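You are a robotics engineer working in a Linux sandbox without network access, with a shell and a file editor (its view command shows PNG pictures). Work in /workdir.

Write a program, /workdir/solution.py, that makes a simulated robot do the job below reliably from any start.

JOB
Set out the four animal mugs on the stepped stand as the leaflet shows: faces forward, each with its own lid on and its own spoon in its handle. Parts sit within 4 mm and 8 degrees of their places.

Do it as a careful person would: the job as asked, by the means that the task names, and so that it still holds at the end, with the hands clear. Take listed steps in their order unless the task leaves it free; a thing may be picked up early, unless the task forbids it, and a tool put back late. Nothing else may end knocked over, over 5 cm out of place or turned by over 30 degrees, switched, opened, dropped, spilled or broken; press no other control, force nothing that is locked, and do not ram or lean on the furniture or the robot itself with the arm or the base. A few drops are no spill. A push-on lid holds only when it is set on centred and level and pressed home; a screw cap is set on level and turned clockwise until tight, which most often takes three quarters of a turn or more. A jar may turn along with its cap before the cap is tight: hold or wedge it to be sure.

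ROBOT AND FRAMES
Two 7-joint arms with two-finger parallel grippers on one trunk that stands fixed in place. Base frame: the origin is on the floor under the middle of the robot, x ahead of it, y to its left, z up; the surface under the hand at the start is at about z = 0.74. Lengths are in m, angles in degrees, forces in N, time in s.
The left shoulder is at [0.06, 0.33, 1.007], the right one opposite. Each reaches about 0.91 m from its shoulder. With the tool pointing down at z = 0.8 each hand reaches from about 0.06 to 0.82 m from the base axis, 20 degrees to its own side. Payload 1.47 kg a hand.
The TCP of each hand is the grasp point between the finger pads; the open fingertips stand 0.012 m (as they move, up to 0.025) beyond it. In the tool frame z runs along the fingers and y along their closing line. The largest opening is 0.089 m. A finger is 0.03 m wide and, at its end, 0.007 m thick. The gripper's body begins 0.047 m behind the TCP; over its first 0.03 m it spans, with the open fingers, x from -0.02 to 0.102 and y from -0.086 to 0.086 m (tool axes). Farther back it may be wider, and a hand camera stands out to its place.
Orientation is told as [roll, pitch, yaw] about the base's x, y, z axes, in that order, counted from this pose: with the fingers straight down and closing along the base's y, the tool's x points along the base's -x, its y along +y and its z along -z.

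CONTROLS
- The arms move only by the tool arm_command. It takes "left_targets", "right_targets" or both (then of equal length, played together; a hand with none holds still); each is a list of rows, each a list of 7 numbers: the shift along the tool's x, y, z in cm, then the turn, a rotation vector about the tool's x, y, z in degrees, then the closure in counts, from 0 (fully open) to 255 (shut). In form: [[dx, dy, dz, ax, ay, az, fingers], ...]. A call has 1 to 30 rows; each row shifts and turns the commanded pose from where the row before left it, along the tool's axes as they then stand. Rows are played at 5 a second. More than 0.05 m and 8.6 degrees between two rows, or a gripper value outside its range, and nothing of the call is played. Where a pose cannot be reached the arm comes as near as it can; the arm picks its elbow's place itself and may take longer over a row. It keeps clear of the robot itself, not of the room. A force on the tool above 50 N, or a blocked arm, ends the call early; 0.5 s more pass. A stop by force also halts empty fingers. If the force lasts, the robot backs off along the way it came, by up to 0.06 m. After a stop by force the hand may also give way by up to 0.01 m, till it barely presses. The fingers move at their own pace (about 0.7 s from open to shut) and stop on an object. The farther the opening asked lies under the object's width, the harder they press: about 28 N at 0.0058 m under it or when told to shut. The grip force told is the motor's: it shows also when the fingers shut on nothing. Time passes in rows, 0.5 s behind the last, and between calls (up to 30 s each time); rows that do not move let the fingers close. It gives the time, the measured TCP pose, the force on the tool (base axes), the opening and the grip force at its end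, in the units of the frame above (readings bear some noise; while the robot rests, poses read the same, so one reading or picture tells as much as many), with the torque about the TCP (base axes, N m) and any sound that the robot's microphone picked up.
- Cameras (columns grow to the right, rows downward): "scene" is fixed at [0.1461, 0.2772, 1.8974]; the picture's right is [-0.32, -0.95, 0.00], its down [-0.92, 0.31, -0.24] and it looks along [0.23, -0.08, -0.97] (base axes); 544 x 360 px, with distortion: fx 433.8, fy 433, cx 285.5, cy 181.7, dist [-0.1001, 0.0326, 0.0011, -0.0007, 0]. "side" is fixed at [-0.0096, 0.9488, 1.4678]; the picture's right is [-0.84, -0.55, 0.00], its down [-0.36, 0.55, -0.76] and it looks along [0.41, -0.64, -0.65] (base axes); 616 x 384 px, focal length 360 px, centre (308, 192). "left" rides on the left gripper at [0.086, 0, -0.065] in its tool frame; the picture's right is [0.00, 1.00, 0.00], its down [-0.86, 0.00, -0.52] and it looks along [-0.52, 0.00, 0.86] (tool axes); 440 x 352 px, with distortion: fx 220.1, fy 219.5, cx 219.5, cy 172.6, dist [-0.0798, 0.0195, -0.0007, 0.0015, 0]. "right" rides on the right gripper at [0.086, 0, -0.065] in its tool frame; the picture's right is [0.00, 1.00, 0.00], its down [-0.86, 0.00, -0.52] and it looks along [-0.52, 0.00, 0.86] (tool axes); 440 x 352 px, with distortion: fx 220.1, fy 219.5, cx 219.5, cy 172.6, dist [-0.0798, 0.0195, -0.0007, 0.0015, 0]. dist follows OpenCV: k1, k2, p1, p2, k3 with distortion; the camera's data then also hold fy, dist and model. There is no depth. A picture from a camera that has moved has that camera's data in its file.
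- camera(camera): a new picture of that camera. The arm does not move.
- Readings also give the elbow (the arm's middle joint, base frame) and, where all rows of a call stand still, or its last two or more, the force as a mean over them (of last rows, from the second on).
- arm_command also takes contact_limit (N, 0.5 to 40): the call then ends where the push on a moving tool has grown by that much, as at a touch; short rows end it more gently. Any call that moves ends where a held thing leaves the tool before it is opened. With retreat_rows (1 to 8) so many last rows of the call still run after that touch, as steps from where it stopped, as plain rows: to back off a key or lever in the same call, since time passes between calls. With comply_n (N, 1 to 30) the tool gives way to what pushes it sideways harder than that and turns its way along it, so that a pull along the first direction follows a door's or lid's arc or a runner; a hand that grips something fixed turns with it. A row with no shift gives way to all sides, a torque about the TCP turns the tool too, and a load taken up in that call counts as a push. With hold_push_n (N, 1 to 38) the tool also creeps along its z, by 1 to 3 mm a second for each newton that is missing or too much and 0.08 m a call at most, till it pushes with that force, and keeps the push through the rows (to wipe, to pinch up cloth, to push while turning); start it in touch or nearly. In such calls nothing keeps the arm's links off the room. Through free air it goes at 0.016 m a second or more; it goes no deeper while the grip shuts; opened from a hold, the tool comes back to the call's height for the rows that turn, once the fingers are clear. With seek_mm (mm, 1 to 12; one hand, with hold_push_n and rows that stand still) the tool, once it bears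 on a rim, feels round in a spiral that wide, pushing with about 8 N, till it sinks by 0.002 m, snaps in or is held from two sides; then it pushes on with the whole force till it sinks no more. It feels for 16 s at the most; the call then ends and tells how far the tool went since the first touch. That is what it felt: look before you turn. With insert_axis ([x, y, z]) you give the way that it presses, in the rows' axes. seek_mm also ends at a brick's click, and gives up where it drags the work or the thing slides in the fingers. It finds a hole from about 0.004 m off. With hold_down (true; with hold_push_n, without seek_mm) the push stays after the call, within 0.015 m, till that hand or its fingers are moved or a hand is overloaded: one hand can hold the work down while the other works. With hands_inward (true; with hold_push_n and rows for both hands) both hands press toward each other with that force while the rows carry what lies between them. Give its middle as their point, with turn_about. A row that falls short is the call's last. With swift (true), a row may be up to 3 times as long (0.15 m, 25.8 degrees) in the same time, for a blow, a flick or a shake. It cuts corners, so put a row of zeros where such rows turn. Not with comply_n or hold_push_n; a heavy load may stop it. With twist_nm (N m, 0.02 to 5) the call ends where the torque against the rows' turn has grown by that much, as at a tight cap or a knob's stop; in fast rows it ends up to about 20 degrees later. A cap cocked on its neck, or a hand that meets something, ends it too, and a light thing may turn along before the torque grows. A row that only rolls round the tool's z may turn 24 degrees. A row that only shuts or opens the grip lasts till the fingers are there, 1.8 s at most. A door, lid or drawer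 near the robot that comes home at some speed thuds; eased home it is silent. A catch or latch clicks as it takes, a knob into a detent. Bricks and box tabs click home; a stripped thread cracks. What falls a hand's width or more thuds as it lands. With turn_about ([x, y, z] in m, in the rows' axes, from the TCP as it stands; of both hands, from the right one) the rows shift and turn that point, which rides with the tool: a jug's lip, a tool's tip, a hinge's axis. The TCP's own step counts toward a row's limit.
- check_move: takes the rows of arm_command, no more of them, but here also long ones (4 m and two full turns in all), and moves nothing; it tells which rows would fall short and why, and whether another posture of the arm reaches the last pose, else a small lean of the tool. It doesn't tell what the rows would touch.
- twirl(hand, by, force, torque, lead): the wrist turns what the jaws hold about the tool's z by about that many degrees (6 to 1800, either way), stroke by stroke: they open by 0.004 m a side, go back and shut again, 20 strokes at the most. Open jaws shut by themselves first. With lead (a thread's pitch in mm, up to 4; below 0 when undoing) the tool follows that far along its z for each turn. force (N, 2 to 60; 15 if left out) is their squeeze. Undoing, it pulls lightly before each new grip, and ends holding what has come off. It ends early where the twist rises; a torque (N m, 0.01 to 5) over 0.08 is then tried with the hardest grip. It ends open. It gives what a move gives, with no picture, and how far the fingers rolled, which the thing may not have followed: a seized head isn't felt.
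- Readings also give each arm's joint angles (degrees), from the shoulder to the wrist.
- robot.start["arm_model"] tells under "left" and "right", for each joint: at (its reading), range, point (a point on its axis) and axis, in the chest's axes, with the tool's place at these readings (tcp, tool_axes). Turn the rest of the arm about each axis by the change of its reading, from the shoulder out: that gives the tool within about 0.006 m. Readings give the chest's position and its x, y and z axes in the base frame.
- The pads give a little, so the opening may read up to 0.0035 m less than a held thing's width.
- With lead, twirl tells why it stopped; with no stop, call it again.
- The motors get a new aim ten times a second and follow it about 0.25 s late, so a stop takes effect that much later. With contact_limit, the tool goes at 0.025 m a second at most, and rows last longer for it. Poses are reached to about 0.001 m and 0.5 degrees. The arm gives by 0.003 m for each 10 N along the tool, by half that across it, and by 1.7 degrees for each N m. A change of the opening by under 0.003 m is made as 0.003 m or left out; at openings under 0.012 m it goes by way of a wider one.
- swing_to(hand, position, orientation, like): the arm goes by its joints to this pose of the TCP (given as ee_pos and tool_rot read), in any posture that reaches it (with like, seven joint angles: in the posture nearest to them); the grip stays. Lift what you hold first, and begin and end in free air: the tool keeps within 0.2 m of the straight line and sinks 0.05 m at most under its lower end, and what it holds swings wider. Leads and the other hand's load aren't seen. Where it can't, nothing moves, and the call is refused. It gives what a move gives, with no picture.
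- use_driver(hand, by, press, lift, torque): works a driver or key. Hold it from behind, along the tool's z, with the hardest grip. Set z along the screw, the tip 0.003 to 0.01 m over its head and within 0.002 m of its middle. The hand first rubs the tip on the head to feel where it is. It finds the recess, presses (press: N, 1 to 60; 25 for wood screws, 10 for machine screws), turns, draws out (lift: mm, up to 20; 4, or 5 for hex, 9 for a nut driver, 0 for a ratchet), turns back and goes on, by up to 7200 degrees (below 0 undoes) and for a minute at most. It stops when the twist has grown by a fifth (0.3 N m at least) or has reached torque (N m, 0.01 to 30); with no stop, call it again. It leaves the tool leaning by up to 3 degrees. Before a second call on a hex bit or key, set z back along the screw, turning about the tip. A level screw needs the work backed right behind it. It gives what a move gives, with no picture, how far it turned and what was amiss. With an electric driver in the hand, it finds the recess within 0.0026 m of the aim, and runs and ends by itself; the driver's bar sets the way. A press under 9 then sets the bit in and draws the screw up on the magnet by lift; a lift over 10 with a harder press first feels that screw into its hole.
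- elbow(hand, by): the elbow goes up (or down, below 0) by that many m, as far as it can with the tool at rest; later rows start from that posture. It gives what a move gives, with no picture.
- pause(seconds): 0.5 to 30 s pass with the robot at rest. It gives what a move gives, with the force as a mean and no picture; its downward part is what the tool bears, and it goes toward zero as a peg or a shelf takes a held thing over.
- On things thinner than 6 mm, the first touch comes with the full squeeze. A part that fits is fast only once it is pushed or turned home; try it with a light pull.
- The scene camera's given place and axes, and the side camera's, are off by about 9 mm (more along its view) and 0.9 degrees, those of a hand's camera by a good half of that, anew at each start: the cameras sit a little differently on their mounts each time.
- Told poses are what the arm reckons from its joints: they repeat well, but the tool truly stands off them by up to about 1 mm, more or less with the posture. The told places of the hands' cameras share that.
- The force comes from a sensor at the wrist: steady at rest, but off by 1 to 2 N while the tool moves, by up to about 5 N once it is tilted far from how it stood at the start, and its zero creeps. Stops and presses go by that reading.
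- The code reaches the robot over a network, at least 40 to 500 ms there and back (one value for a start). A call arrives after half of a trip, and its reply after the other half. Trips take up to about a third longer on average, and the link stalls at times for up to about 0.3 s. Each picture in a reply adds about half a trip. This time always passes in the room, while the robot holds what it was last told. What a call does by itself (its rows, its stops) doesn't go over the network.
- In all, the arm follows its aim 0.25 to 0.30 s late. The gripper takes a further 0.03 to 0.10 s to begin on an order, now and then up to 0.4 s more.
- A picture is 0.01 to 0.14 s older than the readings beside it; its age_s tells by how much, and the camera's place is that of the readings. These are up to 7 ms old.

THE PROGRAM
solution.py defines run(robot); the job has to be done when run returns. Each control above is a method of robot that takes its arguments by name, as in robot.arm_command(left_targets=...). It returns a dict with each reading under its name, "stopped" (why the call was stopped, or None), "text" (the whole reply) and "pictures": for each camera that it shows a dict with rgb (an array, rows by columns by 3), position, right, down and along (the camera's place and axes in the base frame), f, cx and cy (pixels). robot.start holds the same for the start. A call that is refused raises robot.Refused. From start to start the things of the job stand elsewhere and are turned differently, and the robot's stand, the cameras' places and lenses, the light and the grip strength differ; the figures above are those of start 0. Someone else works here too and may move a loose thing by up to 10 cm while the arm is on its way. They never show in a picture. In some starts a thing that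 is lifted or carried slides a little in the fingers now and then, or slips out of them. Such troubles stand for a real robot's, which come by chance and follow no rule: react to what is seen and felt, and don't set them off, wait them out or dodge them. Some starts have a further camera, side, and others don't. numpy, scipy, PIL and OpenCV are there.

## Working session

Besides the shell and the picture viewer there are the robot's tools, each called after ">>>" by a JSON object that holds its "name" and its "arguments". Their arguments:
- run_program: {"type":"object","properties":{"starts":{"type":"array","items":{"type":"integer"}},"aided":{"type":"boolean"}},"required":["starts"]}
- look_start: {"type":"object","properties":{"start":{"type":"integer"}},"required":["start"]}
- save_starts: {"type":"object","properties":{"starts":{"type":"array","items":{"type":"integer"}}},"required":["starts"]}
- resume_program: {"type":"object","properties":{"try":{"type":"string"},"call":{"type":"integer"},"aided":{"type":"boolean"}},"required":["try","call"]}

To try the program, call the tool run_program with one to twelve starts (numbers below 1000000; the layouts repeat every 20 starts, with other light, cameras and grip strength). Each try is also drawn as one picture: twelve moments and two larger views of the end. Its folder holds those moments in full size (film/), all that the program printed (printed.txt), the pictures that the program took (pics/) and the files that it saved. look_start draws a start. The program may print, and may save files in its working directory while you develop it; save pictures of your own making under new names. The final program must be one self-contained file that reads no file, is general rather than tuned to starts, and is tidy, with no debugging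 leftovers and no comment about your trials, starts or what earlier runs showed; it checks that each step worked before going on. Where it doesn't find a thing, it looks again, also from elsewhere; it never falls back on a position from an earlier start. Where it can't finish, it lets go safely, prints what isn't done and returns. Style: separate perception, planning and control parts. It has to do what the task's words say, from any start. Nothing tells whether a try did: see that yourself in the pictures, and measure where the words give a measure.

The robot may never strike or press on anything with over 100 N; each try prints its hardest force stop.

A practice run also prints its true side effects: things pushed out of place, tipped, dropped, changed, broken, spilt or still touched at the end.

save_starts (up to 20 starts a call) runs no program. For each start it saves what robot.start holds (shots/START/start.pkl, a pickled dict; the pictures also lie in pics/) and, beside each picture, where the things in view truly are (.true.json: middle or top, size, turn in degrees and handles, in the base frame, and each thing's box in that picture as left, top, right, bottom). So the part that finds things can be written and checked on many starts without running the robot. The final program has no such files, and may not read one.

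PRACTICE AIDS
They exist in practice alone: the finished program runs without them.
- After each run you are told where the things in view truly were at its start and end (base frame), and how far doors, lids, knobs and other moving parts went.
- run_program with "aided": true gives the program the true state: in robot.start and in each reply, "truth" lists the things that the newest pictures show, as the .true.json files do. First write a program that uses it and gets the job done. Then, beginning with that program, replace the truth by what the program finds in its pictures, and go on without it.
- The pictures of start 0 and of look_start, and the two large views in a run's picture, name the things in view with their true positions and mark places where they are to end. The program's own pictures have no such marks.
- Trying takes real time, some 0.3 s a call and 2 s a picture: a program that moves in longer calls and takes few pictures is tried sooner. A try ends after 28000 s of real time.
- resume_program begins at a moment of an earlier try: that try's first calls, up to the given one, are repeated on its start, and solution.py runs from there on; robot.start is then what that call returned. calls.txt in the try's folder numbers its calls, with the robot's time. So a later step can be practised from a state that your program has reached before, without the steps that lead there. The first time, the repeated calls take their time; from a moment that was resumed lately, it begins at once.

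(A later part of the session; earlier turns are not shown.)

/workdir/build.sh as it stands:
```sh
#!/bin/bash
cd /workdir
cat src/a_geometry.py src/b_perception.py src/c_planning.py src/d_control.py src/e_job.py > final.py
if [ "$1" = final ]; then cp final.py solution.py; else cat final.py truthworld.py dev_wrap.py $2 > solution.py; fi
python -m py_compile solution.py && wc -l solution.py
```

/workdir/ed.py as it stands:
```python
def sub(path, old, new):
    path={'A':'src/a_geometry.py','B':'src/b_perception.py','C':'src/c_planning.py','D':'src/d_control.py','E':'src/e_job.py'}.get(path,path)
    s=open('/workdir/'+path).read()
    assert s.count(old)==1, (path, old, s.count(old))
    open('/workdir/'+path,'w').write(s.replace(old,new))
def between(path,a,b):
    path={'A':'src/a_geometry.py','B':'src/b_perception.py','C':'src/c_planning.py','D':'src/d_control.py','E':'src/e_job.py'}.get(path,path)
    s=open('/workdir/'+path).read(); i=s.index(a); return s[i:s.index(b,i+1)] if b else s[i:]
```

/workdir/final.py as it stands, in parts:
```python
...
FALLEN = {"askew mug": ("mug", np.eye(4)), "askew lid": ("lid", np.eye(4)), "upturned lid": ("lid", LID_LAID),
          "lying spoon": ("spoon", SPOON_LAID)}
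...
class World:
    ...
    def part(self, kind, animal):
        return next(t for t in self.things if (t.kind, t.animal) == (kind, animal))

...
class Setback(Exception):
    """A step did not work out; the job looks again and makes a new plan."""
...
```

```bash
cd /workdir && python - <<'EOF'
from ed import sub
sub('C', "righting, pose @ end).min() < 4 for side", "righting, pose @ end).min() < 3 for side")
sub('C', """            raise Setback(f"no way to bring the {part} to its place")""",
 """            raise (NoWay if part.kind in FALLEN else Setback)(f"no way to bring the {part} to its place")""")
EOF
./build.sh final; awk 'length>120' final.py; mkdir -p old/src_v10b && cp src/*.py old/src_v10b/; sed -n 1,360p src/a_geometry.py
```

```text
2398 solution.py
"""Set out four animal mugs, with their lids and spoons, on the stepped stand.

Parts: geometry (poses, shapes, the display), perception (models fitted to the
hand cameras' pictures), planning (reach, clearance, grasps), control (the
hands) and the job that ties them together. Units are metres and radians.
"""
import collections
import contextlib
import functools
import itertools
from dataclasses import dataclass, field, replace

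import cv2
import numpy as np
from scipy.ndimage import gaussian_filter1d
from scipy.optimize import linear_sum_assignment
from scipy.spatial import ConvexHull
from scipy.spatial.transform import Rotation

# =============================================================================
# Geometry
# =============================================================================

DEG = np.pi / 180
UP = np.array([0.0, 0.0, 1.0])


def shift(x=0.0, y=0.0, z=0.0):
    pose = np.eye(4)
    pose[:3, 3] = x, y, z
    return pose


def turn(x=0.0, y=0.0, z=0.0):
    """The pose that turns by the given rotation vector."""
    pose = np.eye(4)
    pose[:3, :3] = cv2.Rodrigues(np.array([x, y, z], float))[0]
    return pose


def upright(x, y, z, yaw):
    return shift(x, y, z) @ turn(z=yaw)


def nudge(step):
    """The pose of a six-vector: shift, then rotation vector."""
    return shift(*step[:3]) @ turn(*step[3:])


def inverse(pose):
    return np.linalg.inv(pose)


def carry(pose, points):
    """Points given in the frame of a pose (or of a stack of poses), in its parent frame."""
    return points @ np.swapaxes(pose[..., :3, :3], -1, -2) + (
        pose[..., None, :3, 3] if np.ndim(points) > 1 else pose[..., :3, 3])


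def rotvec_of(pose):
    return Rotation.from_matrix(pose[..., :3, :3]).as_rotvec()


def yaw_of(pose):
    return np.arctan2(pose[1, 0] - pose[0, 1], pose[0, 0] + pose[1, 1])


def tilt_of(pose):
    return np.arccos(np.clip(pose[2, 2], -1, 1))


def apart(a, b):
    """Distance and angle between two poses."""
    between = inverse(a) @ b
    return np.linalg.norm(between[:3, 3]), np.linalg.norm(rotvec_of(between))


def level_error(goal, pose, arm=0.0):
    """How far a pose is off a goal sideways, at its origin or at the end of an arm along its x."""
    points = np.array([[0, 0, 0], [arm, 0, 0]])
    return np.linalg.norm((carry(inverse(goal) @ pose, points) - points)[:, :2], axis=1).max()


def blend(a, b, fractions):
    """Poses on the straight way from a to b."""
    axis = rotvec_of(inverse(a) @ b)
    return np.array([shift(*(f * (b - a)[:3, 3])) @ a @ turn(*(f * axis)) for f in fractions])


def wrap(angle):
    return (angle + np.pi) % (2 * np.pi) - np.pi


def unit(vectors):
    return vectors / np.maximum(np.linalg.norm(vectors, axis=-1, keepdims=True), 1e-12)


def grid(*axes):
    return np.stack(np.meshgrid(*axes, indexing="ij"), -1).reshape(-1, len(axes))


def circle(x, y, z, radius, count):
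    angles = np.arange(count) * 2 * np.pi / count
    return np.c_[x + radius * np.cos(angles), y + radius * np.sin(angles), np.full(count, z)]


# A part's frame has its origin under its middle, x to the viewer's right (where
# the handle is) and its face toward -y. The stand's frame is laid out alike.
TABLE = 0.74
PART_KINDS = ("mug", "lid", "spoon")
ANIMALS = ("frog", "bunny", "koala", "fox")  # in the leaflet's order: upper step first
LOW_STEP, HIGH_STEP = 0.024, 0.062
LEVELS = (TABLE, TABLE + LOW_STEP, TABLE + HIGH_STEP)
RINGS = {"bunny": (-0.095, 0.060, HIGH_STEP), "frog": (0.060, 0.060, HIGH_STEP),
         "fox": (-0.095, -0.055, LOW_STEP), "koala": (0.060, -0.055, LOW_STEP)}
RING_RADII = (0.036, 0.0425)
STAND_HALF, RISER = (0.1498, 0.1148), 0.0052  # the riser is where the upper step begins
STEP_EDGES = (0.0225, 0.0606)  # the heights at which the steps' bevelled edges show
MUG_HEIGHT, MUG_RADIUS, MUG_BORE = 0.072, 0.037, 0.033
TUBE_X, TUBE_TOP, TUBE_RADIUS, TUBE_BORE = 0.064, 0.068, 0.0085, 0.0042
LID_RADIUS, LID_EDGE, LID_SEAT = 0.039, 0.0107, 0.065
KNOB_RADIUS, KNOB_TOP = 0.0085, 0.037
PLUG_RADIUS, PLUG_HEIGHT = 0.030, 0.007  # the pale part of a lid that goes into the mug
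SPOON_LENGTH, SPOON_SEAT, SPOON_LEAN = 0.110, 0.020, 1.7 * DEG  # it leans so in the block
SOCKET_FLOOR, SOCKET_TOP, SOCKETS = 0.008, 0.036, (-0.078, -0.026, 0.026, 0.078)
LEAFLET_SIZE, LEAFLET_LEAN = (0.42, 0.305), 29.8 * DEG
CARTON_SIZE = (0.26, 0.17, 0.12)
NEAT = 0.5  # the share of the allowed error up to which a part is left as it is


def lid_on_edge(tilt):
    """The pose of a lid that rests on its rim with its top tilted toward y, its middle above the origin."""
    return shift(z=LID_RADIUS * np.sin(tilt) + 0.0018 * abs(np.cos(tilt))) @ turn(x=-tilt) @ shift(z=-0.009)


# While a part lies fallen over, a thing of another kind stands in for it. FALLEN gives the part's own kind, and its
# pose in that thing's frame: either the part's own frame, or one that lies level with y from its foot to its top.
LID_LAID = lid_on_edge(142 * DEG)  # it rests on its rim and its knob
SPOON_LAID = shift(0, -SPOON_LENGTH / 2, 0.0035) @ turn(x=-90 * DEG)
MUG_ROLL = np.arcsin((MUG_RADIUS - TUBE_RADIUS) / TUBE_X)  # on its side, a mug rolls until it rests on its handle
MUG_LAID = [shift(0, -MUG_HEIGHT / 2, MUG_RADIUS) @ turn(x=-90 * DEG) @ turn(z=roll)
            for roll in (MUG_ROLL, np.pi - MUG_ROLL)]
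FALLEN = {"askew mug": ("mug", np.eye(4)), "askew lid": ("lid", np.eye(4)), "upturned lid": ("lid", LID_LAID),
          "lying spoon": ("spoon", SPOON_LAID)}
LOOSE_KINDS = ("askew mug", "askew lid", "upturned lid")  # these may rest at any angle


def slab(x, y, z, rounding=0.0, frame=np.eye(4)):
    """A solid over the given spans whose upright edges are rounded."""
    spans = np.array([x, y, z], float)
    return frame @ shift(*spans.mean(1)), np.diff(spans)[:, 0] / 2, rounding


def drum(radius, z, x=0.0):
    return slab((x - radius, x + radius), (-radius, radius), z, radius)


SOLIDS = {
    "mug": [drum(MUG_RADIUS, (0, MUG_HEIGHT)),
            slab((0.03, TUBE_X + TUBE_RADIUS), (-TUBE_RADIUS, TUBE_RADIUS), (0.01, TUBE_TOP), 0.008)],
    "handle": [drum(TUBE_RADIUS, (0.01, TUBE_TOP), TUBE_X), slab((0.03, TUBE_X), (-0.004, 0.004), (0.01, TUBE_TOP))],
    "lid": [drum(LID_RADIUS, (0.006, 0.015)), drum(KNOB_RADIUS, (0, KNOB_TOP)),
            slab((0.02, 0.04), (-0.005, 0.005), (0.012, 0.042), 0.004),
            slab((-0.04, -0.02), (-0.005, 0.005), (0.012, 0.042), 0.004)],
    "spoon": [drum(0.0035, (0, 0.08)), slab((-0.012, 0.012), (-0.004, 0.004), (0.075, SPOON_LENGTH))],
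    "stand": [slab((-0.15, 0.15), (-0.115, 0.115), (0, LOW_STEP)),
              slab((-0.15, 0.15), (0.005, 0.115), (0, HIGH_STEP))],
    "block": [slab((-0.105, 0.105), (-0.028, 0.028), (0, 0.014)),
              slab((-0.09, 0.09), (-0.012, 0.012), (0, SOCKET_TOP), 0.012)],
    "leaflet": [slab((-0.215, 0.215), (-0.005, 0.2), (0, LEAFLET_SIZE[1]), 0, turn(x=-LEAFLET_LEAN))],
    "carton": [slab((-0.135, 0.135), (0, CARTON_SIZE[1]), (0, CARTON_SIZE[2]))],
    "arm base": [drum(0.075, (-0.27, -0.06)), drum(0.12, (-0.06, 0.3))],
}
SOLIDS.update({kind: [(laid @ frame, half, rounding) for frame, half, rounding in SOLIDS[sort]]
               for kind, (sort, laid) in FALLEN.items()})


def clearance(points, things, table=True):
    """For each set of points (the last but one axis), its distance from the things and the table."""
    gap = np.minimum(points[..., 2] - TABLE if table else np.ones(points.shape[:-1]), 0.06)
    for thing in things:
        for frame, half, rounding in SOLIDS[thing.kind]:
            pose = thing.pose @ frame
            near = ((points - pose[:3, 3]) ** 2).sum(-1) < (np.linalg.norm(half) + 0.06) ** 2
            over = np.abs((points[near] - pose[:3, 3]) @ pose[:3, :3]) - half
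            flat = over[:, :2] + rounding
            flat = np.linalg.norm(np.maximum(flat, 0), axis=1) + np.minimum(flat.max(1), 0) - rounding
            both = np.c_[flat, over[:, 2]]
            gap[near] = np.minimum(gap[near], np.linalg.norm(np.maximum(both, 0), axis=1)
                                   + np.minimum(both.max(1), 0))
    return gap.min(-1)


@dataclass(eq=False)
class Thing:
    kind: str
    animal: str = None
    pose: np.ndarray = None  # None while its place is unknown

    @property
    def sort(self):
        """Its kind, whether it stands or lies."""
        return FALLEN[self.kind][0] if self.kind in FALLEN else self.kind

    @property
    def laid(self):
        """The pose, in its frame, of the part that it stands in for."""
        return FALLEN[self.kind][1] if self.kind in FALLEN else np.eye(4)

    def __str__(self):
        return f"{self.animal} {self.kind}" if self.animal else self.kind


class Place:
    """Where a part is to rest. It is tied to the thing that bears it, if any, and so follows that thing's pose."""

    def __init__(self, base, pose):
        self.base, self.seat = base, pose if base is None else inverse(base.pose) @ pose

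    @property
    def pose(self):
        return self.seat if self.base is None else self.base.pose @ self.seat


class World:
    """What is known of the things on the table."""

    def __init__(self, shoulders):
        self.shoulders = np.array(shoulders)
        self.parts = [Thing(kind, animal) for kind in PART_KINDS for animal in ANIMALS]
        self.stand, self.block = Thing("stand"), Thing("block")
        self.leaflet, self.carton = Thing("leaflet"), Thing("carton")
        self.things = self.parts + [self.stand, self.block, self.leaflet, self.carton]
        self.things += [Thing(kind, animal) for kind in FALLEN for animal in ANIMALS]
        self.things += [Thing("arm base", pose=shift(*shoulder)) for shoulder in shoulders]
        self.first_spots = []  # where the things stood at first

    def part(self, kind, animal):
        return next(t for t in self.things if (t.kind, t.animal) == (kind, animal))

    def known(self, without=()):
        return [t for t in self.things if t.pose is not None and t not in without]

    def missing(self):
        """The things whose place is unknown. A part's is known if it stands or lies somewhere."""
        found = {(t.sort, t.animal) for t in self.known()}
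        return [t for t in self.things if (t.sort, t.animal) not in found]

    def spots(self):
        return [t.pose[:2, 3] for t in self.known() if t.kind != "arm base"]

    def stand_in(self, part):
        """A part itself or, if it has fallen over, the thing that stands in for it."""
        return next(t for t in self.known() if (t.sort, t.animal) == (part.kind, part.animal))

    def base_of(self, part):
        """The thing that a part is set on."""
        return self.stand if part.kind == "mug" else self.part("mug", part.animal)

    def goal_of(self, part):
        seat = {"mug": RINGS[part.animal], "lid": (0, 0, LID_SEAT), "spoon": (TUBE_X, 0, SPOON_SEAT)}
        return self.base_of(part).pose @ shift(*seat[part.kind])

    def misfit(self, part):
        """How far a part is from its place, as a share of what is allowed; a mug's handle counts too."""
        if part.pose is None or self.base_of(part).pose is None:
            return np.inf
        goal = self.goal_of(part)
        off = np.hypot(level_error(goal, part.pose, TUBE_X * (part.kind == "mug")), (part.pose - goal)[2, 3])
        return max(off / 0.004, abs(yaw_of(inverse(goal) @ part.pose)) / (8 * DEG))

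    def support(self, part, pose):
        """The thing on or in which a part at a pose rests; None for the table."""
        for thing in self.known([part]):
            if thing.kind in ("mug", "block", "stand") and thing.kind != part.kind and clearance(
                    pose[None, :3, 3], [thing], table=False) < 0.006:
                return thing
        return None

    def place(self, part, pose):
        return Place(self.support(part, pose), pose)

    def on_display(self, thing):
        """Whether a thing rests on the stand, or on a mug that does."""
        holder = self.support(thing, thing.pose) if thing.animal else None
        return holder is not None and (holder is self.stand or self.on_display(holder))

    def riders(self, thing):
        return [p for p in self.parts if p.pose is not None and self.support(p, p.pose) is thing]

    def mugs_around(self, thing):
        """The standing mugs close to a thing, the nearest first."""
        gaps = {mug: clearance(thing.pose[None, :3, 3], [mug], table=False)
                for mug in self.known([thing]) if mug.kind == "mug"}
        return sorted((mug for mug in gaps if gaps[mug] < 0.06), key=gaps.get)

    def empty_handles(self):
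        """The poses that a spoon would have in the handles that hold none."""
        return [mug.pose @ shift(TUBE_X, 0, SPOON_SEAT) for mug in self.known()
                if mug.kind == "mug" and all(rider.kind != "spoon" for rider in self.riders(mug))]

    def empty_sockets(self):
        """The poses that a spoon would have in the block's sockets that hold none."""
        seats = [self.block.pose @ shift(x, 0, SOCKET_FLOOR) for x in SOCKETS if self.block.pose is not None]
        return [seat for seat in seats if all(apart(seat, spoon.pose)[0] > 0.02 for spoon in self.riders(self.block))]

    def move(self, thing, pose):
        """Corrects the pose of a thing, together with what rests on it."""
        for rider in self.riders(thing):
            self.move(rider, pose @ inverse(thing.pose) @ rider.pose)
        thing.pose = pose


class Setback(Exception):
    """A step did not work out; the job looks again and makes a new plan."""


class Refusal(Setback):
    """The robot refused a move, so nothing moved."""


class NoWay(Setback):
    """A part cannot be taken as things stand."""


class Astray(Setback):
    """A thing does not seem to be where it was believed to be; it is to be sought near there, or near a pose."""

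    def __init__(self, thing, near=None):
        super().__init__(f"the {thing} was not as expected")
        self.thing, self.spot = thing, (thing.pose if near is None else near)[:2, 3]


# The hand. FINGERS_DOWN is the tool's orientation at roll, pitch and yaw zero.
FINGERS_DOWN = np.diag([-1.0, 1.0, -1.0, 1.0])
CAMERA_TILT = 31.1 * DEG
CAMERA_ON_TOOL = shift(0.086, 0, -0.065) @ turn(y=-CAMERA_TILT) @ turn(z=90 * DEG)
WIDE_OPEN, PAD_GIVE = 0.0889, 0.0035
ARM_REACH = 0.8  # over the table, from a shoulder


def tip_reach(opening):
    """How far the fingertips stand beyond the TCP; they swing out as they close."""
    return np.sqrt(0.055 ** 2 - (0.035465 - (WIDE_OPEN - opening) / 2) ** 2) - 0.030039


# A finger's cross-section: outward from its pad and along the tool from its tip.
FINGER_OUTLINE = [(0, 0), (0.007, 0), (0, -0.012), (0.008, -0.012), (0, -0.024), (0.011, -0.024), (0, -0.037),
                  (0.014, -0.035), (0.023, -0.043), (0.032, -0.051), (0.042, -0.059), (0.042, -0.075),
                  (0.016, -0.055)]


def finger_points(opening, side, section=FINGER_OUTLINE):
    return np.array([(x, side * (opening / 2 + y), tip_reach(opening) + z)
                     for y, z in section for x in (-0.015, -0.005, 0.005, 0.015)])
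```

>>> {"name": "run_program", "arguments": {"starts": [8000,8021,8042,8063,8084,8105,8126,8147,8168,8189,8210,8231]}}

```text
start 8000: the program ran to its end; ended at 724 s after 452 calls; force stops 0; side effects: none; picture: runs/049_start8000/film.png
truly, at the start (base frame, m): stepped mug stand middle [0.39, 0.209, 0.773], turned -89.0 degrees; bunny mug middle [0.286, 0.487, 0.776], turned -118.0 degrees; bunny lid middle [0.303, -0.253, 0.762], turned 124.0 degrees; pink china spoon middle [0.489, -0.064, 0.803], turned -90.0 degrees; frog mug middle [0.587, 0.589, 0.776], turned 134.0 degrees; frog lid middle [0.262, -0.033, 0.758], turned -83.0 degrees; green china spoon middle [0.489, -0.168, 0.803], turned -90.0 degrees; fox mug middle [0.445, 0.481, 0.776], turned -123.0 degrees; fox lid middle [0.387, -0.134, 0.758], turned -82.0 degrees; orange china spoon middle [0.489, -0.116, 0.803], turned -90.0 degrees; koala mug middle [0.333, 0.696, 0.776], turned -18.0 degrees; koala lid middle [0.655, -0.025, 0.758], turned -176.0 degrees; grey china spoon middle [0.489, -0.012, 0.803], turned -90.0 degrees; mug display leaflet middle [0.734, 0.259, 0.873], turned -84.0 degrees; spoon block middle [0.49, -0.09, 0.758], turned -90.0 degrees; mug carton middle [0.765, 0.64, 0.8], turned -93.0 degrees
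truly, at the end (base frame, m): stepped mug stand middle [0.39, 0.209, 0.773], turned -89.0 degrees; bunny mug middle [0.449, 0.287, 0.838], turned -89.0 degrees; bunny lid middle [0.449, 0.304, 0.889], turned -88.0 degrees; pink china spoon middle [0.45, 0.241, 0.877], turned -89.0 degrees; frog mug middle [0.452, 0.133, 0.838], turned -90.0 degrees; frog lid middle [0.452, 0.151, 0.885], turned -90.0 degrees; green china spoon middle [0.452, 0.085, 0.877], turned -89.0 degrees; fox mug middle [0.333, 0.286, 0.8], turned -89.0 degrees; fox lid middle [0.334, 0.304, 0.847], turned -89.0 degrees; orange china spoon middle [0.333, 0.24, 0.839], turned -89.0 degrees; koala mug middle [0.337, 0.131, 0.8], turned -90.0 degrees; koala lid middle [0.337, 0.148, 0.847], turned -90.0 degrees; grey china spoon middle [0.337, 0.084, 0.839], turned -89.0 degrees; red glass pane middle [0.355, -0.645, 0.794], turned -90.0 degrees; red glass pane middle [0.355, -0.725, 0.794], turned -90.0 degrees; teal glass pane middle [0.455, -0.645, 0.794], turned -90.0 degrees
All parts are in their places.

start 8021: the program ran to its end; ended at 712 s after 419 calls; force stops 0; side effects: none; picture: runs/049_start8021/film.png
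truly, at the start (base frame, m): stepped mug stand middle [0.403, 0.19, 0.773], turned 4.0 degrees; bunny mug middle [0.291, 0.486, 0.776], turned -119.0 degrees; bunny lid middle [0.393, -0.208, 0.762], turned 0.0 degrees; pink china spoon middle [0.488, -0.04, 0.803], turned -93.0 degrees; frog mug middle [0.511, 0.625, 0.776], turned -161.0 degrees; frog lid middle [0.267, -0.025, 0.758], turned -90.0 degrees; green china spoon middle [0.483, -0.144, 0.803], turned -93.0 degrees; fox mug middle [0.547, 0.44, 0.776], turned 109.0 degrees; fox lid middle [0.579, -0.038, 0.758], turned -3.0 degrees; orange china spoon middle [0.485, -0.092, 0.803], turned -93.0 degrees; koala mug middle [0.315, 0.669, 0.776], turned -174.0 degrees; koala lid middle [0.386, -0.018, 0.758], turned -90.0 degrees; grey china spoon middle [0.491, 0.012, 0.803], turned -93.0 degrees; spoon block middle [0.488, -0.066, 0.758], turned -93.0 degrees; mug display leaflet middle [0.737, 0.11, 0.873], turned -90.0 degrees
truly, at the end (base frame, m): stepped mug stand middle [0.403, 0.19, 0.773], turned 4.0 degrees; bunny mug middle [0.321, 0.244, 0.838], turned 4.0 degrees; bunny lid middle [0.304, 0.243, 0.889], turned 4.0 degrees; pink china spoon middle [0.367, 0.246, 0.877], turned 4.0 degrees; frog mug middle [0.474, 0.256, 0.838], turned 4.0 degrees; frog lid middle [0.458, 0.255, 0.885], turned 3.0 degrees; green china spoon middle [0.52, 0.259, 0.877], turned 4.0 degrees; fox mug middle [0.329, 0.129, 0.8], turned 3.0 degrees; fox lid middle [0.312, 0.128, 0.847], turned 3.0 degrees; orange china spoon middle [0.376, 0.132, 0.839], turned 4.0 degrees; koala mug middle [0.484, 0.142, 0.8], turned 4.0 degrees; koala lid middle [0.467, 0.141, 0.847], turned 4.0 degrees; grey china spoon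 middle [0.531, 0.146, 0.839], turned 4.0 degrees; red glass pane middle [0.355, -0.645, 0.794], turned -90.0 degrees; red glass pane middle [0.355, -0.725, 0.794], turned -90.0 degrees; pane rack middle [0.405, -0.725, 0.751], turned -90.0 degrees
All parts are in their places.

start 8042: the program ran to its end; ended at 695 s after 438 calls; force stops 0; side effects: none; picture: runs/049_start8042/film.png
truly, at the start (base frame, m): stepped mug stand middle [0.377, 0.2, 0.773], turned -92.0 degrees; bunny mug middle [0.307, 0.455, 0.776], turned -7.0 degrees; bunny lid middle [0.403, -0.236, 0.762], turned -95.0 degrees; pink china spoon middle [0.546, -0.092, 0.803], turned -82.0 degrees; frog mug middle [0.455, 0.688, 0.776], turned -66.0 degrees; frog lid middle [0.28, -0.033, 0.758], turned -92.0 degrees; green china spoon middle [0.56, -0.195, 0.803], turned -82.0 degrees; fox mug middle [0.452, 0.469, 0.776], turned -110.0 degrees; fox lid middle [0.39, -0.125, 0.758], turned -117.0 degrees; orange china spoon middle [0.553, -0.144, 0.803], turned -82.0 degrees; koala mug middle [0.301, 0.628, 0.776], turned 108.0 degrees; koala lid middle [0.581, 0.08, 0.758], turned -161.0 degrees; grey china spoon middle [0.539, -0.041, 0.803], turned -82.0 degrees; spoon block middle [0.551, -0.118, 0.758], turned -82.0 degrees; mug display leaflet middle [0.765, 0.182, 0.873], turned -90.0 degrees
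truly, at the end (base frame, m): stepped mug stand middle [0.377, 0.2, 0.773], turned -92.0 degrees; bunny mug middle [0.439, 0.276, 0.838], turned -92.0 degrees; bunny lid middle [0.439, 0.293, 0.889], turned -92.0 degrees; pink china spoon middle [0.438, 0.229, 0.877], turned -92.0 degrees; frog mug middle [0.434, 0.121, 0.838], turned -92.0 degrees; frog lid middle [0.435, 0.138, 0.885], turned -93.0 degrees; green china spoon middle [0.432, 0.074, 0.877], turned -92.0 degrees; fox mug middle [0.324, 0.279, 0.8], turned -92.0 degrees; fox lid middle [0.325, 0.297, 0.847], turned -92.0 degrees; orange china spoon middle [0.322, 0.233, 0.839], turned -93.0 degrees; koala mug middle [0.32, 0.123, 0.8], turned -92.0 degrees; koala lid middle [0.321, 0.141, 0.847], turned -93.0 degrees; grey china spoon middle [0.318, 0.076, 0.839], turned -93.0 degrees; red glass pane middle [0.355, -0.645, 0.794], turned -90.0 degrees; red glass pane middle [0.355, -0.725, 0.794], turned -90.0 degrees; red glass pane middle [0.355, -0.805, 0.794], turned -90.0 degrees
All parts are in their places.

start 8063: the program ran to its end; ended at 719 s after 422 calls; force stops 0; side effects: none; picture: runs/049_start8063/film.png
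truly, at the start (base frame, m): stepped mug stand middle [0.385, 0.16, 0.773], turned -90.0 degrees; bunny mug middle [0.273, 0.386, 0.776], turned -94.0 degrees; bunny lid middle [0.573, 0.027, 0.762], turned -43.0 degrees; pink china spoon middle [0.452, -0.098, 0.803], turned -101.0 degrees; frog mug middle [0.444, 0.543, 0.776], turned -53.0 degrees; frog lid middle [0.323, -0.111, 0.758], turned -35.0 degrees; green china spoon middle [0.432, -0.2, 0.803], turned -101.0 degrees; fox mug middle [0.583, 0.392, 0.776], turned 39.0 degrees; fox lid middle [0.563, -0.089, 0.758], turned -5.0 degrees; orange china spoon middle [0.442, -0.149, 0.803], turned -101.0 degrees; koala mug middle [0.295, 0.539, 0.776], turned 64.0 degrees; koala lid middle [0.298, -0.252, 0.758], turned -117.0 degrees; grey china spoon middle [0.461, -0.047, 0.803], turned -101.0 degrees; spoon block middle [0.448, -0.123, 0.758], turned -101.0 degrees; mug display leaflet middle [0.754, 0.071, 0.873], turned -92.0 degrees
truly, at the end (base frame, m): stepped mug stand middle [0.385, 0.16, 0.773], turned -90.0 degrees; bunny mug middle [0.446, 0.238, 0.838], turned -91.0 degrees; bunny lid middle [0.447, 0.255, 0.889], turned -92.0 degrees; pink china spoon middle [0.445, 0.191, 0.877], turned -90.0 degrees; frog mug middle [0.446, 0.082, 0.838], turned -90.0 degrees; frog lid middle [0.446, 0.099, 0.885], turned -91.0 degrees; green china spoon middle [0.445, 0.036, 0.877], turned -90.0 degrees; fox mug middle [0.33, 0.237, 0.8], turned -91.0 degrees; fox lid middle [0.33, 0.255, 0.847], turned -92.0 degrees; orange china spoon middle [0.328, 0.191, 0.839], turned -90.0 degrees; koala mug middle [0.33, 0.082, 0.8], turned -91.0 degrees; koala lid middle [0.33, 0.099, 0.847], turned -91.0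 degrees; grey china spoon middle [0.329, 0.035, 0.839], turned -90.0 degrees; red glass pane middle [0.355, -0.695, 0.794], turned -90.0 degrees; red glass pane middle [0.355, -0.775, 0.794], turned -90.0 degrees; red glass pane middle [0.355, -0.855, 0.794], turned -90.0 degrees
All parts are in their places.

start 8084: the program ran to its end; ended at 645 s after 425 calls; force stops 0; side effects: none; picture: runs/049_start8084/film.png
truly, at the start (base frame, m): stepped mug stand middle [0.448, 0.255, 0.773], turned -92.0 degrees; bunny mug middle [0.309, 0.503, 0.776], turned -129.0 degrees; bunny lid middle [0.399, -0.205, 0.762], turned 112.0 degrees; pink china spoon middle [0.516, -0.041, 0.803], turned -73.0 degrees; frog mug middle [0.508, 0.65, 0.776], turned -57.0 degrees; frog lid middle [0.252, 0.006, 0.758], turned -94.0 degrees; green china spoon middle [0.546, -0.14, 0.803], turned -73.0 degrees; fox mug middle [0.497, 0.498, 0.776], turned 7.0 degrees; fox lid middle [0.266, -0.13, 0.758], turned -172.0 degrees; orange china spoon middle [0.531, -0.091, 0.803], turned -73.0 degrees; koala mug middle [0.293, 0.694, 0.776], turned -75.0 degrees; koala lid middle [0.373, 0.004, 0.758], turned -76.0 degrees; grey china spoon middle [0.501, 0.009, 0.803], turned -73.0 degrees; spoon block middle [0.525, -0.065, 0.758], turned -73.0 degrees; mug display leaflet middle [0.732, 0.279, 0.873], turned -84.0 degrees
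truly, at the end (base frame, m): stepped mug stand middle [0.448, 0.255, 0.773], turned -92.0 degrees; bunny mug middle [0.512, 0.328, 0.838], turned -92.0 degrees; bunny lid middle [0.513, 0.345, 0.889], turned -92.0 degrees; pink china spoon middle [0.511, 0.282, 0.877], turned -93.0 degrees; frog mug middle [0.506, 0.174, 0.838], turned -94.0 degrees; frog lid middle [0.508, 0.192, 0.885], turned -94.0 degrees; green china spoon middle [0.502, 0.127, 0.877], turned -93.0 degrees; fox mug middle [0.396, 0.334, 0.8], turned -93.0 degrees; fox lid middle [0.397, 0.352, 0.847], turned -94.0 degrees; orange china spoon middle [0.393, 0.287, 0.839], turned -93.0 degrees; koala mug middle [0.39, 0.179, 0.8], turned -92.0 degrees; koala lid middle [0.391, 0.197, 0.847], turned -92.0 degrees; grey china spoon middle [0.389, 0.133, 0.839], turned -92.0 degrees; red glass pane middle [0.355, -0.675, 0.794], turned -90.0 degrees; red glass pane middle [0.355, -0.595, 0.794], turned -90.0 degrees; red glass pane middle [0.355, -0.755, 0.794], turned -90.0 degrees
All parts are in their places.

start 8105: the program ran to its end; ended at 688 s after 430 calls; force stops 0; side effects: none; picture: runs/049_start8105/film.png
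truly, at the start (base frame, m): stepped mug stand middle [0.526, 0.309, 0.773], turned -174.0 degrees; bunny mug middle [0.455, 0.547, 0.776], turned -26.0 degrees; bunny lid middle [0.562, -0.203, 0.762], turned -110.0 degrees; pink china spoon middle [0.543, 0.066, 0.803], turned -90.0 degrees; frog mug middle [0.523, 0.761, 0.776], turned 151.0 degrees; frog lid middle [0.447, 0.069, 0.758], turned -158.0 degrees; green china spoon middle [0.544, -0.038, 0.803], turned -90.0 degrees; fox mug middle [0.623, 0.543, 0.776], turned -55.0 degrees; fox lid middle [0.394, -0.068, 0.758], turned -20.0 degrees; orange china spoon middle [0.544, 0.014, 0.803], turned -90.0 degrees; koala mug middle [0.377, 0.715, 0.776], turned -116.0 degrees; koala lid middle [0.697, 0.048, 0.758], turned 91.0 degrees; grey china spoon middle [0.543, 0.118, 0.803], turned -90.0 degrees; spoon block middle [0.545, 0.04, 0.758], turned -90.0 degrees
truly, at the end (base frame, m): stepped mug stand middle [0.526, 0.309, 0.773], turned -174.0 degrees; bunny mug middle [0.61, 0.257, 0.838], turned -173.0 degrees; bunny lid middle [0.626, 0.26, 0.889], turned -173.0 degrees; pink china spoon middle [0.564, 0.252, 0.877], turned -173.0 degrees; frog mug middle [0.456, 0.241, 0.838], turned -174.0 degrees; frog lid middle [0.474, 0.243, 0.885], turned -174.0 degrees; green china spoon middle [0.409, 0.236, 0.877], turned -174.0 degrees; fox mug middle [0.598, 0.373, 0.8], turned -175.0 degrees; fox lid middle [0.617, 0.374, 0.847], turned -175.0 degrees; orange china spoon middle [0.552, 0.368, 0.839], turned -174.0 degrees; koala mug middle [0.443, 0.355, 0.8], turned -175.0 degrees; koala lid middle [0.461, 0.357, 0.847], turned -175.0 degrees; grey china spoon middle [0.396, 0.35, 0.839],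 turned -174.0 degrees; red glass pane middle [0.455, -0.625, 0.794], turned -90.0 degrees; red glass pane middle [0.455, -0.705, 0.794], turned -90.0 degrees; red glass pane middle [0.455, -0.545, 0.794], turned -90.0 degrees
All parts are in their places.

start 8126: the program ran to its end; ended at 718 s after 428 calls; force stops 0; side effects: none; picture: runs/049_start8126/film.png
truly, at the start (base frame, m): stepped mug stand middle [0.562, 0.244, 0.773], turned -11.0 degrees; bunny mug middle [0.381, 0.515, 0.776], turned -110.0 degrees; bunny lid middle [0.497, -0.113, 0.762], turned -130.0 degrees; pink china spoon middle [0.649, -0.028, 0.803], turned -99.0 degrees; frog mug middle [0.656, 0.609, 0.776], turned -148.0 degrees; frog lid middle [0.371, 0.031, 0.758], turned -89.0 degrees; green china spoon middle [0.633, -0.131, 0.803], turned -99.0 degrees; fox mug middle [0.53, 0.547, 0.776], turned -85.0 degrees; fox lid middle [0.376, -0.085, 0.758], turned -69.0 degrees; orange china spoon middle [0.641, -0.079, 0.803], turned -99.0 degrees; koala mug middle [0.445, 0.712, 0.776], turned -36.0 degrees; koala lid middle [0.541, 0.024, 0.758], turned -98.0 degrees; grey china spoon middle [0.658, 0.023, 0.803], turned -99.0 degrees; spoon block middle [0.647, -0.054, 0.758], turned -99.0 degrees
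truly, at the end (base frame, m): stepped mug stand middle [0.562, 0.244, 0.773], turned -11.0 degrees; bunny mug middle [0.496, 0.318, 0.838], turned -12.0 degrees; bunny lid middle [0.478, 0.321, 0.889], turned -11.0 degrees; pink china spoon middle [0.542, 0.308, 0.877], turned -11.0 degrees; frog mug middle [0.651, 0.287, 0.838], turned -11.0 degrees; frog lid middle [0.634, 0.29, 0.885], turned -12.0 degrees; green china spoon middle [0.696, 0.278, 0.877], turned -12.0 degrees; fox mug middle [0.475, 0.204, 0.8], turned -12.0 degrees; fox lid middle [0.459, 0.208, 0.847], turned -11.0 degrees; orange china spoon middle [0.521, 0.194, 0.839], turned -11.0 degrees; koala mug middle [0.629, 0.175, 0.8], turned -12.0 degrees; koala lid middle [0.612, 0.179, 0.847], turned -13.0 degrees; grey china spoon middle [0.675, 0.165, 0.839], turned -11.0 degrees; red glass pane middle [0.455, -0.675, 0.794], turned -90.0 degrees; red glass pane middle [0.455, -0.595, 0.794], turned -90.0 degrees; red glass pane middle [0.455, -0.755, 0.794], turned -90.0 degrees
All parts are in their places.

start 8147: the program ran to its end; ended at 724 s after 440 calls; force stops 0; side effects: none; picture: runs/049_start8147/film.png
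truly, at the start (base frame, m): stepped mug stand middle [0.435, 0.26, 0.773], turned -90.0 degrees; bunny mug middle [0.379, 0.482, 0.776], turned -179.0 degrees; bunny lid middle [0.437, -0.074, 0.762], turned -92.0 degrees; pink china spoon middle [0.55, -0.018, 0.803], turned -77.0 degrees; frog mug middle [0.556, 0.621, 0.776], turned 83.0 degrees; frog lid middle [0.328, 0.014, 0.758], turned -4.0 degrees; green china spoon middle [0.574, -0.119, 0.803], turned -77.0 degrees; fox mug middle [0.552, 0.486, 0.776], turned -23.0 degrees; fox lid middle [0.331, -0.107, 0.758], turned 164.0 degrees; orange china spoon middle [0.562, -0.069, 0.803], turned -77.0 degrees; koala mug middle [0.392, 0.649, 0.776], turned 159.0 degrees; koala lid middle [0.443, 0.029, 0.758], turned -79.0 degrees; grey china spoon middle [0.538, 0.032, 0.803], turned -77.0 degrees; spoon block middle [0.557, -0.043, 0.758], turned -77.0 degrees; mug display leaflet middle [0.778, 0.2, 0.873], turned -92.0 degrees
truly, at the end (base frame, m): stepped mug stand middle [0.435, 0.26, 0.773], turned -90.0 degrees; bunny mug middle [0.495, 0.338, 0.838], turned -90.0 degrees; bunny lid middle [0.496, 0.356, 0.889], turned -91.0 degrees; pink china spoon middle [0.495, 0.291, 0.877], turned -90.0 degrees; frog mug middle [0.494, 0.182, 0.838], turned -90.0 degrees; frog lid middle [0.495, 0.2, 0.885], turned -91.0 degrees; green china spoon middle [0.494, 0.135, 0.877], turned -90.0 degrees; fox mug middle [0.38, 0.338, 0.8], turned -90.0 degrees; fox lid middle [0.38, 0.356, 0.847], turned -90.0 degrees; orange china spoon middle [0.38, 0.292, 0.839], turned -91.0 degrees; koala mug middle [0.38, 0.183, 0.8], turned -88.0 degrees; koala lid middle [0.379, 0.201, 0.847], turned -88.0 degrees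; grey china spoon middle [0.382, 0.136, 0.839], turned -89.0 degrees; red glass pane middle [0.405, -0.675, 0.794], turned -90.0 degrees; red glass pane middle [0.405, -0.595, 0.794], turned -90.0 degrees; red glass pane middle [0.405, -0.755, 0.794], turned -90.0 degrees
All parts are in their places.

start 8168: the program ran to its end; ended at 712 s after 451 calls; force stops 0; side effects: none; picture: runs/049_start8168/film.png
truly, at the start (base frame, m): stepped mug stand middle [0.407, 0.249, 0.773], turned 88.0 degrees; bunny mug middle [0.475, 0.523, 0.776], turned -118.0 degrees; bunny lid middle [0.47, -0.03, 0.762], turned -126.0 degrees; pink china spoon middle [0.576, 0.031, 0.803], turned -89.0 degrees; frog mug middle [0.539, 0.672, 0.776], turned 27.0 degrees; frog lid middle [0.307, 0.016, 0.758], turned -88.0 degrees; green china spoon middle [0.577, -0.073, 0.803], turned -89.0 degrees; fox mug middle [0.622, 0.42, 0.776], turned -105.0 degrees; fox lid middle [0.509, -0.24, 0.758], turned -90.0 degrees; orange china spoon middle [0.577, -0.021, 0.803], turned -89.0 degrees; koala mug middle [0.351, 0.629, 0.776], turned -82.0 degrees; koala lid middle [0.618, 0.248, 0.758], turned 78.0 degrees; grey china spoon middle [0.576, 0.083, 0.803], turned -89.0 degrees; spoon block middle [0.578, 0.005, 0.758], turned -89.0 degrees
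truly, at the end (base frame, m): stepped mug stand middle [0.407, 0.249, 0.773], turned 88.0 degrees; bunny mug middle [0.344, 0.174, 0.838], turned 88.0 degrees; bunny lid middle [0.344, 0.156, 0.889], turned 88.0 degrees; pink china spoon middle [0.345, 0.221, 0.877], turned 87.0 degrees; frog mug middle [0.35, 0.329, 0.838], turned 87.0 degrees; frog lid middle [0.349, 0.311, 0.885], turned 87.0 degrees; green china spoon middle [0.352, 0.374, 0.877], turned 87.0 degrees; fox mug middle [0.459, 0.169, 0.8], turned 87.0 degrees; fox lid middle [0.458, 0.152, 0.847], turned 88.0 degrees; orange china spoon middle [0.461, 0.215, 0.839], turned 87.0 degrees; koala mug middle [0.466, 0.325, 0.8], turned 87.0 degrees; koala lid middle [0.466, 0.306, 0.847], turned 87.0 degrees; grey china spoon middle [0.468, 0.371, 0.839], turned 88.0 degrees; red glass pane middle [0.405, -0.675, 0.794], turned -90.0 degrees; red glass pane middle [0.405, -0.595, 0.794], turned -90.0 degrees; red glass pane middle [0.405, -0.755, 0.794], turned -90.0 degrees
All parts are in their places.

start 8189: the program ran to its end; ended at 718 s after 472 calls; force stops 0; side effects: none; picture: runs/049_start8189/film.png
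truly, at the start (base frame, m): stepped mug stand middle [0.491, 0.306, 0.773], turned -174.0 degrees; bunny mug middle [0.267, 0.376, 0.776], turned 83.0 degrees; bunny lid middle [0.424, -0.072, 0.762], turned -75.0 degrees; pink china spoon middle [0.557, 0.065, 0.803], turned -109.0 degrees; frog mug middle [0.497, 0.694, 0.776], turned 166.0 degrees; frog lid middle [0.278, 0.08, 0.758], turned -93.0 degrees; green china spoon middle [0.523, -0.034, 0.803], turned -109.0 degrees; fox mug middle [0.562, 0.535, 0.776], turned 134.0 degrees; fox lid middle [0.314, -0.055, 0.758], turned -178.0 degrees; orange china spoon middle [0.54, 0.015, 0.803], turned -109.0 degrees; koala mug middle [0.31, 0.653, 0.776], turned -109.0 degrees; koala lid middle [0.396, 0.045, 0.758], turned -83.0 degrees; grey china spoon middle [0.574, 0.114, 0.803], turned -109.0 degrees; spoon block middle [0.55, 0.039, 0.758], turned -109.0 degrees; mug display leaflet middle [0.778, 0.302, 0.873], turned -91.0 degrees
truly, at the end (base frame, m): stepped mug stand middle [0.491, 0.306, 0.773], turned -174.0 degrees; bunny mug middle [0.575, 0.255, 0.838], turned -174.0 degrees; bunny lid middle [0.591, 0.257, 0.889], turned -174.0 degrees; pink china spoon middle [0.529, 0.25, 0.877], turned -174.0 degrees; frog mug middle [0.42, 0.238, 0.838], turned -174.0 degrees; frog lid middle [0.438, 0.24, 0.885], turned -173.0 degrees; green china spoon middle [0.374, 0.234, 0.877], turned -174.0 degrees; fox mug middle [0.563, 0.37, 0.8], turned -173.0 degrees; fox lid middle [0.58, 0.373, 0.847], turned -171.0 degrees; orange china spoon middle [0.517, 0.365, 0.839], turned -174.0 degrees; koala mug middle [0.409, 0.352, 0.8], turned -173.0 degrees; koala lid middle [0.428, 0.354, 0.847],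 turned -174.0 degrees; grey china spoon middle [0.363, 0.346, 0.839], turned -174.0 degrees; red glass pane middle [0.355, -0.625, 0.794], turned -90.0 degrees; red glass pane middle [0.355, -0.705, 0.794], turned -90.0 degrees; red glass pane middle [0.355, -0.545, 0.794], turned -90.0 degrees
All parts are in their places.

start 8210: the program ran to its end; ended at 847 s after 508 calls; force stops 0; side effects: none; picture: runs/049_start8210/film.png
truly, at the start (base frame, m): stepped mug stand middle [0.558, 0.202, 0.773], turned -92.0 degrees; bunny mug middle [0.754, 0.369, 0.776], turned 10.0 degrees; bunny lid middle [0.601, -0.122, 0.762], turned -91.0 degrees; pink china spoon middle [0.722, -0.087, 0.803], turned -74.0 degrees; frog mug middle [0.791, 0.542, 0.776], turned 55.0 degrees; frog lid middle [0.522, -0.013, 0.758], turned 179.0 degrees; green china spoon middle [0.75, -0.187, 0.803], turned -74.0 degrees; fox mug middle [0.613, 0.684, 0.776], turned 110.0 degrees; fox lid middle [0.491, -0.131, 0.758], turned -111.0 degrees; orange china spoon middle [0.736, -0.137, 0.803], turned -74.0 degrees; koala mug middle [0.546, 0.544, 0.776], turned 171.0 degrees; koala lid middle [0.519, -0.271, 0.758], turned 113.0 degrees; grey china spoon middle [0.708, -0.037, 0.803], turned -74.0 degrees; spoon block middle [0.73, -0.111, 0.758], turned -74.0 degrees
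truly, at the end (base frame, m): stepped mug stand middle [0.558, 0.202, 0.773], turned -92.0 degrees; bunny mug middle [0.62, 0.278, 0.838], turned -92.0 degrees; bunny lid middle [0.622, 0.296, 0.889], turned -92.0 degrees; pink china spoon middle [0.618, 0.232, 0.877], turned -92.0 degrees; frog mug middle [0.616, 0.122, 0.838], turned -92.0 degrees; frog lid middle [0.617, 0.14, 0.885], turned -93.0 degrees; green china spoon middle [0.614, 0.077, 0.877], turned -92.0 degrees; fox mug middle [0.505, 0.281, 0.8], turned -93.0 degrees; fox lid middle [0.506, 0.3, 0.847], turned -92.0 degrees; orange china spoon middle [0.503, 0.234, 0.839], turned -93.0 degrees; koala mug middle [0.5, 0.126, 0.8], turned -92.0 degrees; koala lid middle [0.501, 0.144, 0.847], turned -92.0 degrees; grey china spoon middle [0.499, 0.08, 0.839], turned -92.0 degrees
All parts are in their places.

start 8231: the program ran to its end; ended at 629 s after 434 calls; force stops 0; side effects: none; picture: runs/049_start8231/film.png
truly, at the start (base frame, m): stepped mug stand middle [0.413, 0.151, 0.773], turned -90.0 degrees; bunny mug middle [0.308, 0.437, 0.776], turned -112.0 degrees; bunny lid middle [0.316, -0.305, 0.762], turned 146.0 degrees; pink china spoon middle [0.506, -0.134, 0.803], turned -89.0 degrees; frog mug middle [0.513, 0.52, 0.776], turned -176.0 degrees; frog lid middle [0.268, -0.066, 0.758], turned -88.0 degrees; green china spoon middle [0.507, -0.238, 0.803], turned -89.0 degrees; fox mug middle [0.415, 0.4, 0.776], turned -91.0 degrees; fox lid middle [0.298, -0.182, 0.758], turned -85.0 degrees; orange china spoon middle [0.507, -0.186, 0.803], turned -89.0 degrees; koala mug middle [0.335, 0.588, 0.776], turned -159.0 degrees; koala lid middle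 [0.416, -0.114, 0.758], turned -87.0 degrees; grey china spoon middle [0.505, -0.082, 0.803], turned -89.0 degrees; mug display leaflet middle [0.684, 0.182, 0.873], turned -100.0 degrees; spoon block middle [0.508, -0.16, 0.758], turned -89.0 degrees; teal glass pane middle [0.455, -0.695, 0.794], turned -90.0 degrees
truly, at the end (base frame, m): stepped mug stand middle [0.413, 0.151, 0.773], turned -90.0 degrees; bunny mug middle [0.474, 0.228, 0.838], turned -90.0 degrees; bunny lid middle [0.474, 0.245, 0.889], turned -90.0 degrees; pink china spoon middle [0.474, 0.182, 0.877], turned -91.0 degrees; frog mug middle [0.473, 0.073, 0.838], turned -91.0 degrees; frog lid middle [0.473, 0.089, 0.885], turned -92.0 degrees; green china spoon middle [0.471, 0.026, 0.877], turned -91.0 degrees; fox mug middle [0.358, 0.228, 0.8], turned -91.0 degrees; fox lid middle [0.359, 0.247, 0.847], turned -91.0 degrees; orange china spoon middle [0.357, 0.182, 0.839], turned -91.0 degrees; koala mug middle [0.357, 0.073, 0.8], turned -90.0 degrees; koala lid middle [0.357, 0.091, 0.847], turned -90.0 degrees; grey china spoon middle [0.357, 0.027, 0.839], turned -91.0 degrees; red glass pane middle [0.355, -0.695, 0.794], turned -90.0 degrees; red glass pane middle [0.355, -0.775, 0.794], turned -90.0 degrees; red glass pane middle [0.355, -0.855, 0.794], turned -90.0 degrees
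All parts are in their places.
```

```bash
cd /workdir && cat chk.py; ls runs/049_start8000 | head; cat > end049.txt <<'EOF'
8000: 390 209 -89  449 287 -89 449 304 -88 450 241 -89  452 133 -90 452 151 -90 452 85 -89  333 286 -89 334 304 -89 333 240 -89  337 131 -90 337 148 -90 337 84 -89
8021: 403 190 4  321 244 4 304 243 4 367 246 4  474 256 4 458 255 3 520 259 4  329 129 3 312 128 3 376 132 4  484 142 4 467 141 4 531 146 4
8042: 377 200 -92  439 276 -92 439 293 -92 438 229 -92  434 121 -92 435 138 -93 432 74 -92  324 279 -92 325 297 -92 322 233 -93  320 123 -92 321 141 -93 318 76 -93
8063: 385 160 -90  446 238 -91 447 255 -92 445 191 -90  446 82 -90 446 99 -91 445 36 -90  330 237 -91 330 255 -92 328 191 -90  330 82 -91 330 99 -91 329 35 -90
8084: 448 255 -92  512 328 -92 513 345 -92 511 282 -93  506 174 -94 508 192 -94 502 127 -93  396 334 -93 397 352 -94 393 287 -93  390 179 -92 391 197 -92 389 133 -92
8105: 526 309 -174  610 257 -173 626 260 -173 564 252 -173  456 241 -174 474 243 -174 409 236 -174  598 373 -175 617 374 -175 552 368 -174  443 355 -175 461 357 -175 396 350 -174
8126: 562 244 -11  496 318 -12 478 321 -11 542 308 -11  651 287 -11 634 290 -12 696 278 -12  475 204 -12 459 208 -11 521 194 -11  629 175 -12 612 179 -13 675 165 -11
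8147: 435 260 -90  495 338 -90 496 356 -91 495 291 -90  494 182 -90 495 200 -91 494 135 -90  380 338 -90 380 356 -90 380 292 -91  380 183 -88 379 201 -88 382 136 -89
8168: 407 249 88  344 174 88 344 156 88 345 221 87  350 329 87 349 311 87 352 374 87  459 169 87 458 152 88 461 215 87  466 325 87 466 306 87 468 371 88
8189: 491 306 -174  575 255 -174 591 257 -174 529 250 -174  420 238 -174 438 240 -173 374 234 -174  563 370 -173 580 373 -171 517 365 -174  409 352 -173 428 354 -174 363 346 -174
8210: 558 202 -92  620 278 -92 622 296 -92 618 232 -92  616 122 -92 617 140 -93 614 77 -92  505 281 -93 506 300 -92 503 234 -93  500 126 -92 501 144 -92 499 80 -92
8231: 413 151 -90  474 228 -90 474 245 -90 474 182 -91  473 73 -91 473 89 -92 471 26 -91  358 228 -91 359 247 -91 357 182 -91  357 73 -90 357 91 -90 357 27 -91
EOF
python chk.py < end049.txt
```

```text
# end truth check: lines "start: stand x y yaw; then per animal (bunny frog fox koala) mug x y yaw, lid x y yaw, spoon x y yaw" (mm, deg)
import sys,numpy as np
R={'bunny':(-95,60),'frog':(60,60),'fox':(-95,-55),'koala':(60,-55)}
def rot(a): a=np.radians(a); return np.array([[np.cos(a),-np.sin(a)],[np.sin(a),np.cos(a)]])
for l in sys.stdin:
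    if not l.strip(): continue
    n,rest=l.split(':'); v=np.array(rest.split(),float).reshape(13,3); s=v[0]; ds=[];ys=[]
    for i,a in enumerate(R):
        ring=s[:2]+rot(s[2])@R[a]; m,li,sp=v[1+3*i:4+3*i]
        ds+=[np.linalg.norm(m[:2]-ring-rot(s[2])@(17.5,0)),np.linalg.norm(li[:2]-ring),np.linalg.norm(sp[:2]-ring-rot(s[2])@(64,0))]
        ys+=[abs((p[2]-s[2]+180)%360-180) for p in (m,li,sp)]
    print(n,'worst mm %.1f (#%d) deg %.0f'%(max(ds),np.argmax(ds),max(ys)),'OK' if max(ds)<4 and max(ys)<8 else 'CHECK')
calls.txt
film
film.png
pics
printed.txt
solution.py
8000 worst mm 1.8 (#8) deg 1 OK
8021 worst mm 2.6 (#5) deg 1 OK
8042 worst mm 2.0 (#11) deg 1 OK
8063 worst mm 2.0 (#8) deg 2 OK
8084 worst mm 3.3 (#1) deg 2 OK
8105 worst mm 2.3 (#7) deg 1 OK
8126 worst mm 2.2 (#11) deg 2 OK
8147 worst mm 2.0 (#11) deg 2 OK
8168 worst mm 2.2 (#10) deg 1 OK
8189 worst mm 2.5 (#10) deg 3 OK
8210 worst mm 1.5 (#2) deg 1 OK
8231 worst mm 2.2 (#5) deg 2 OK
```

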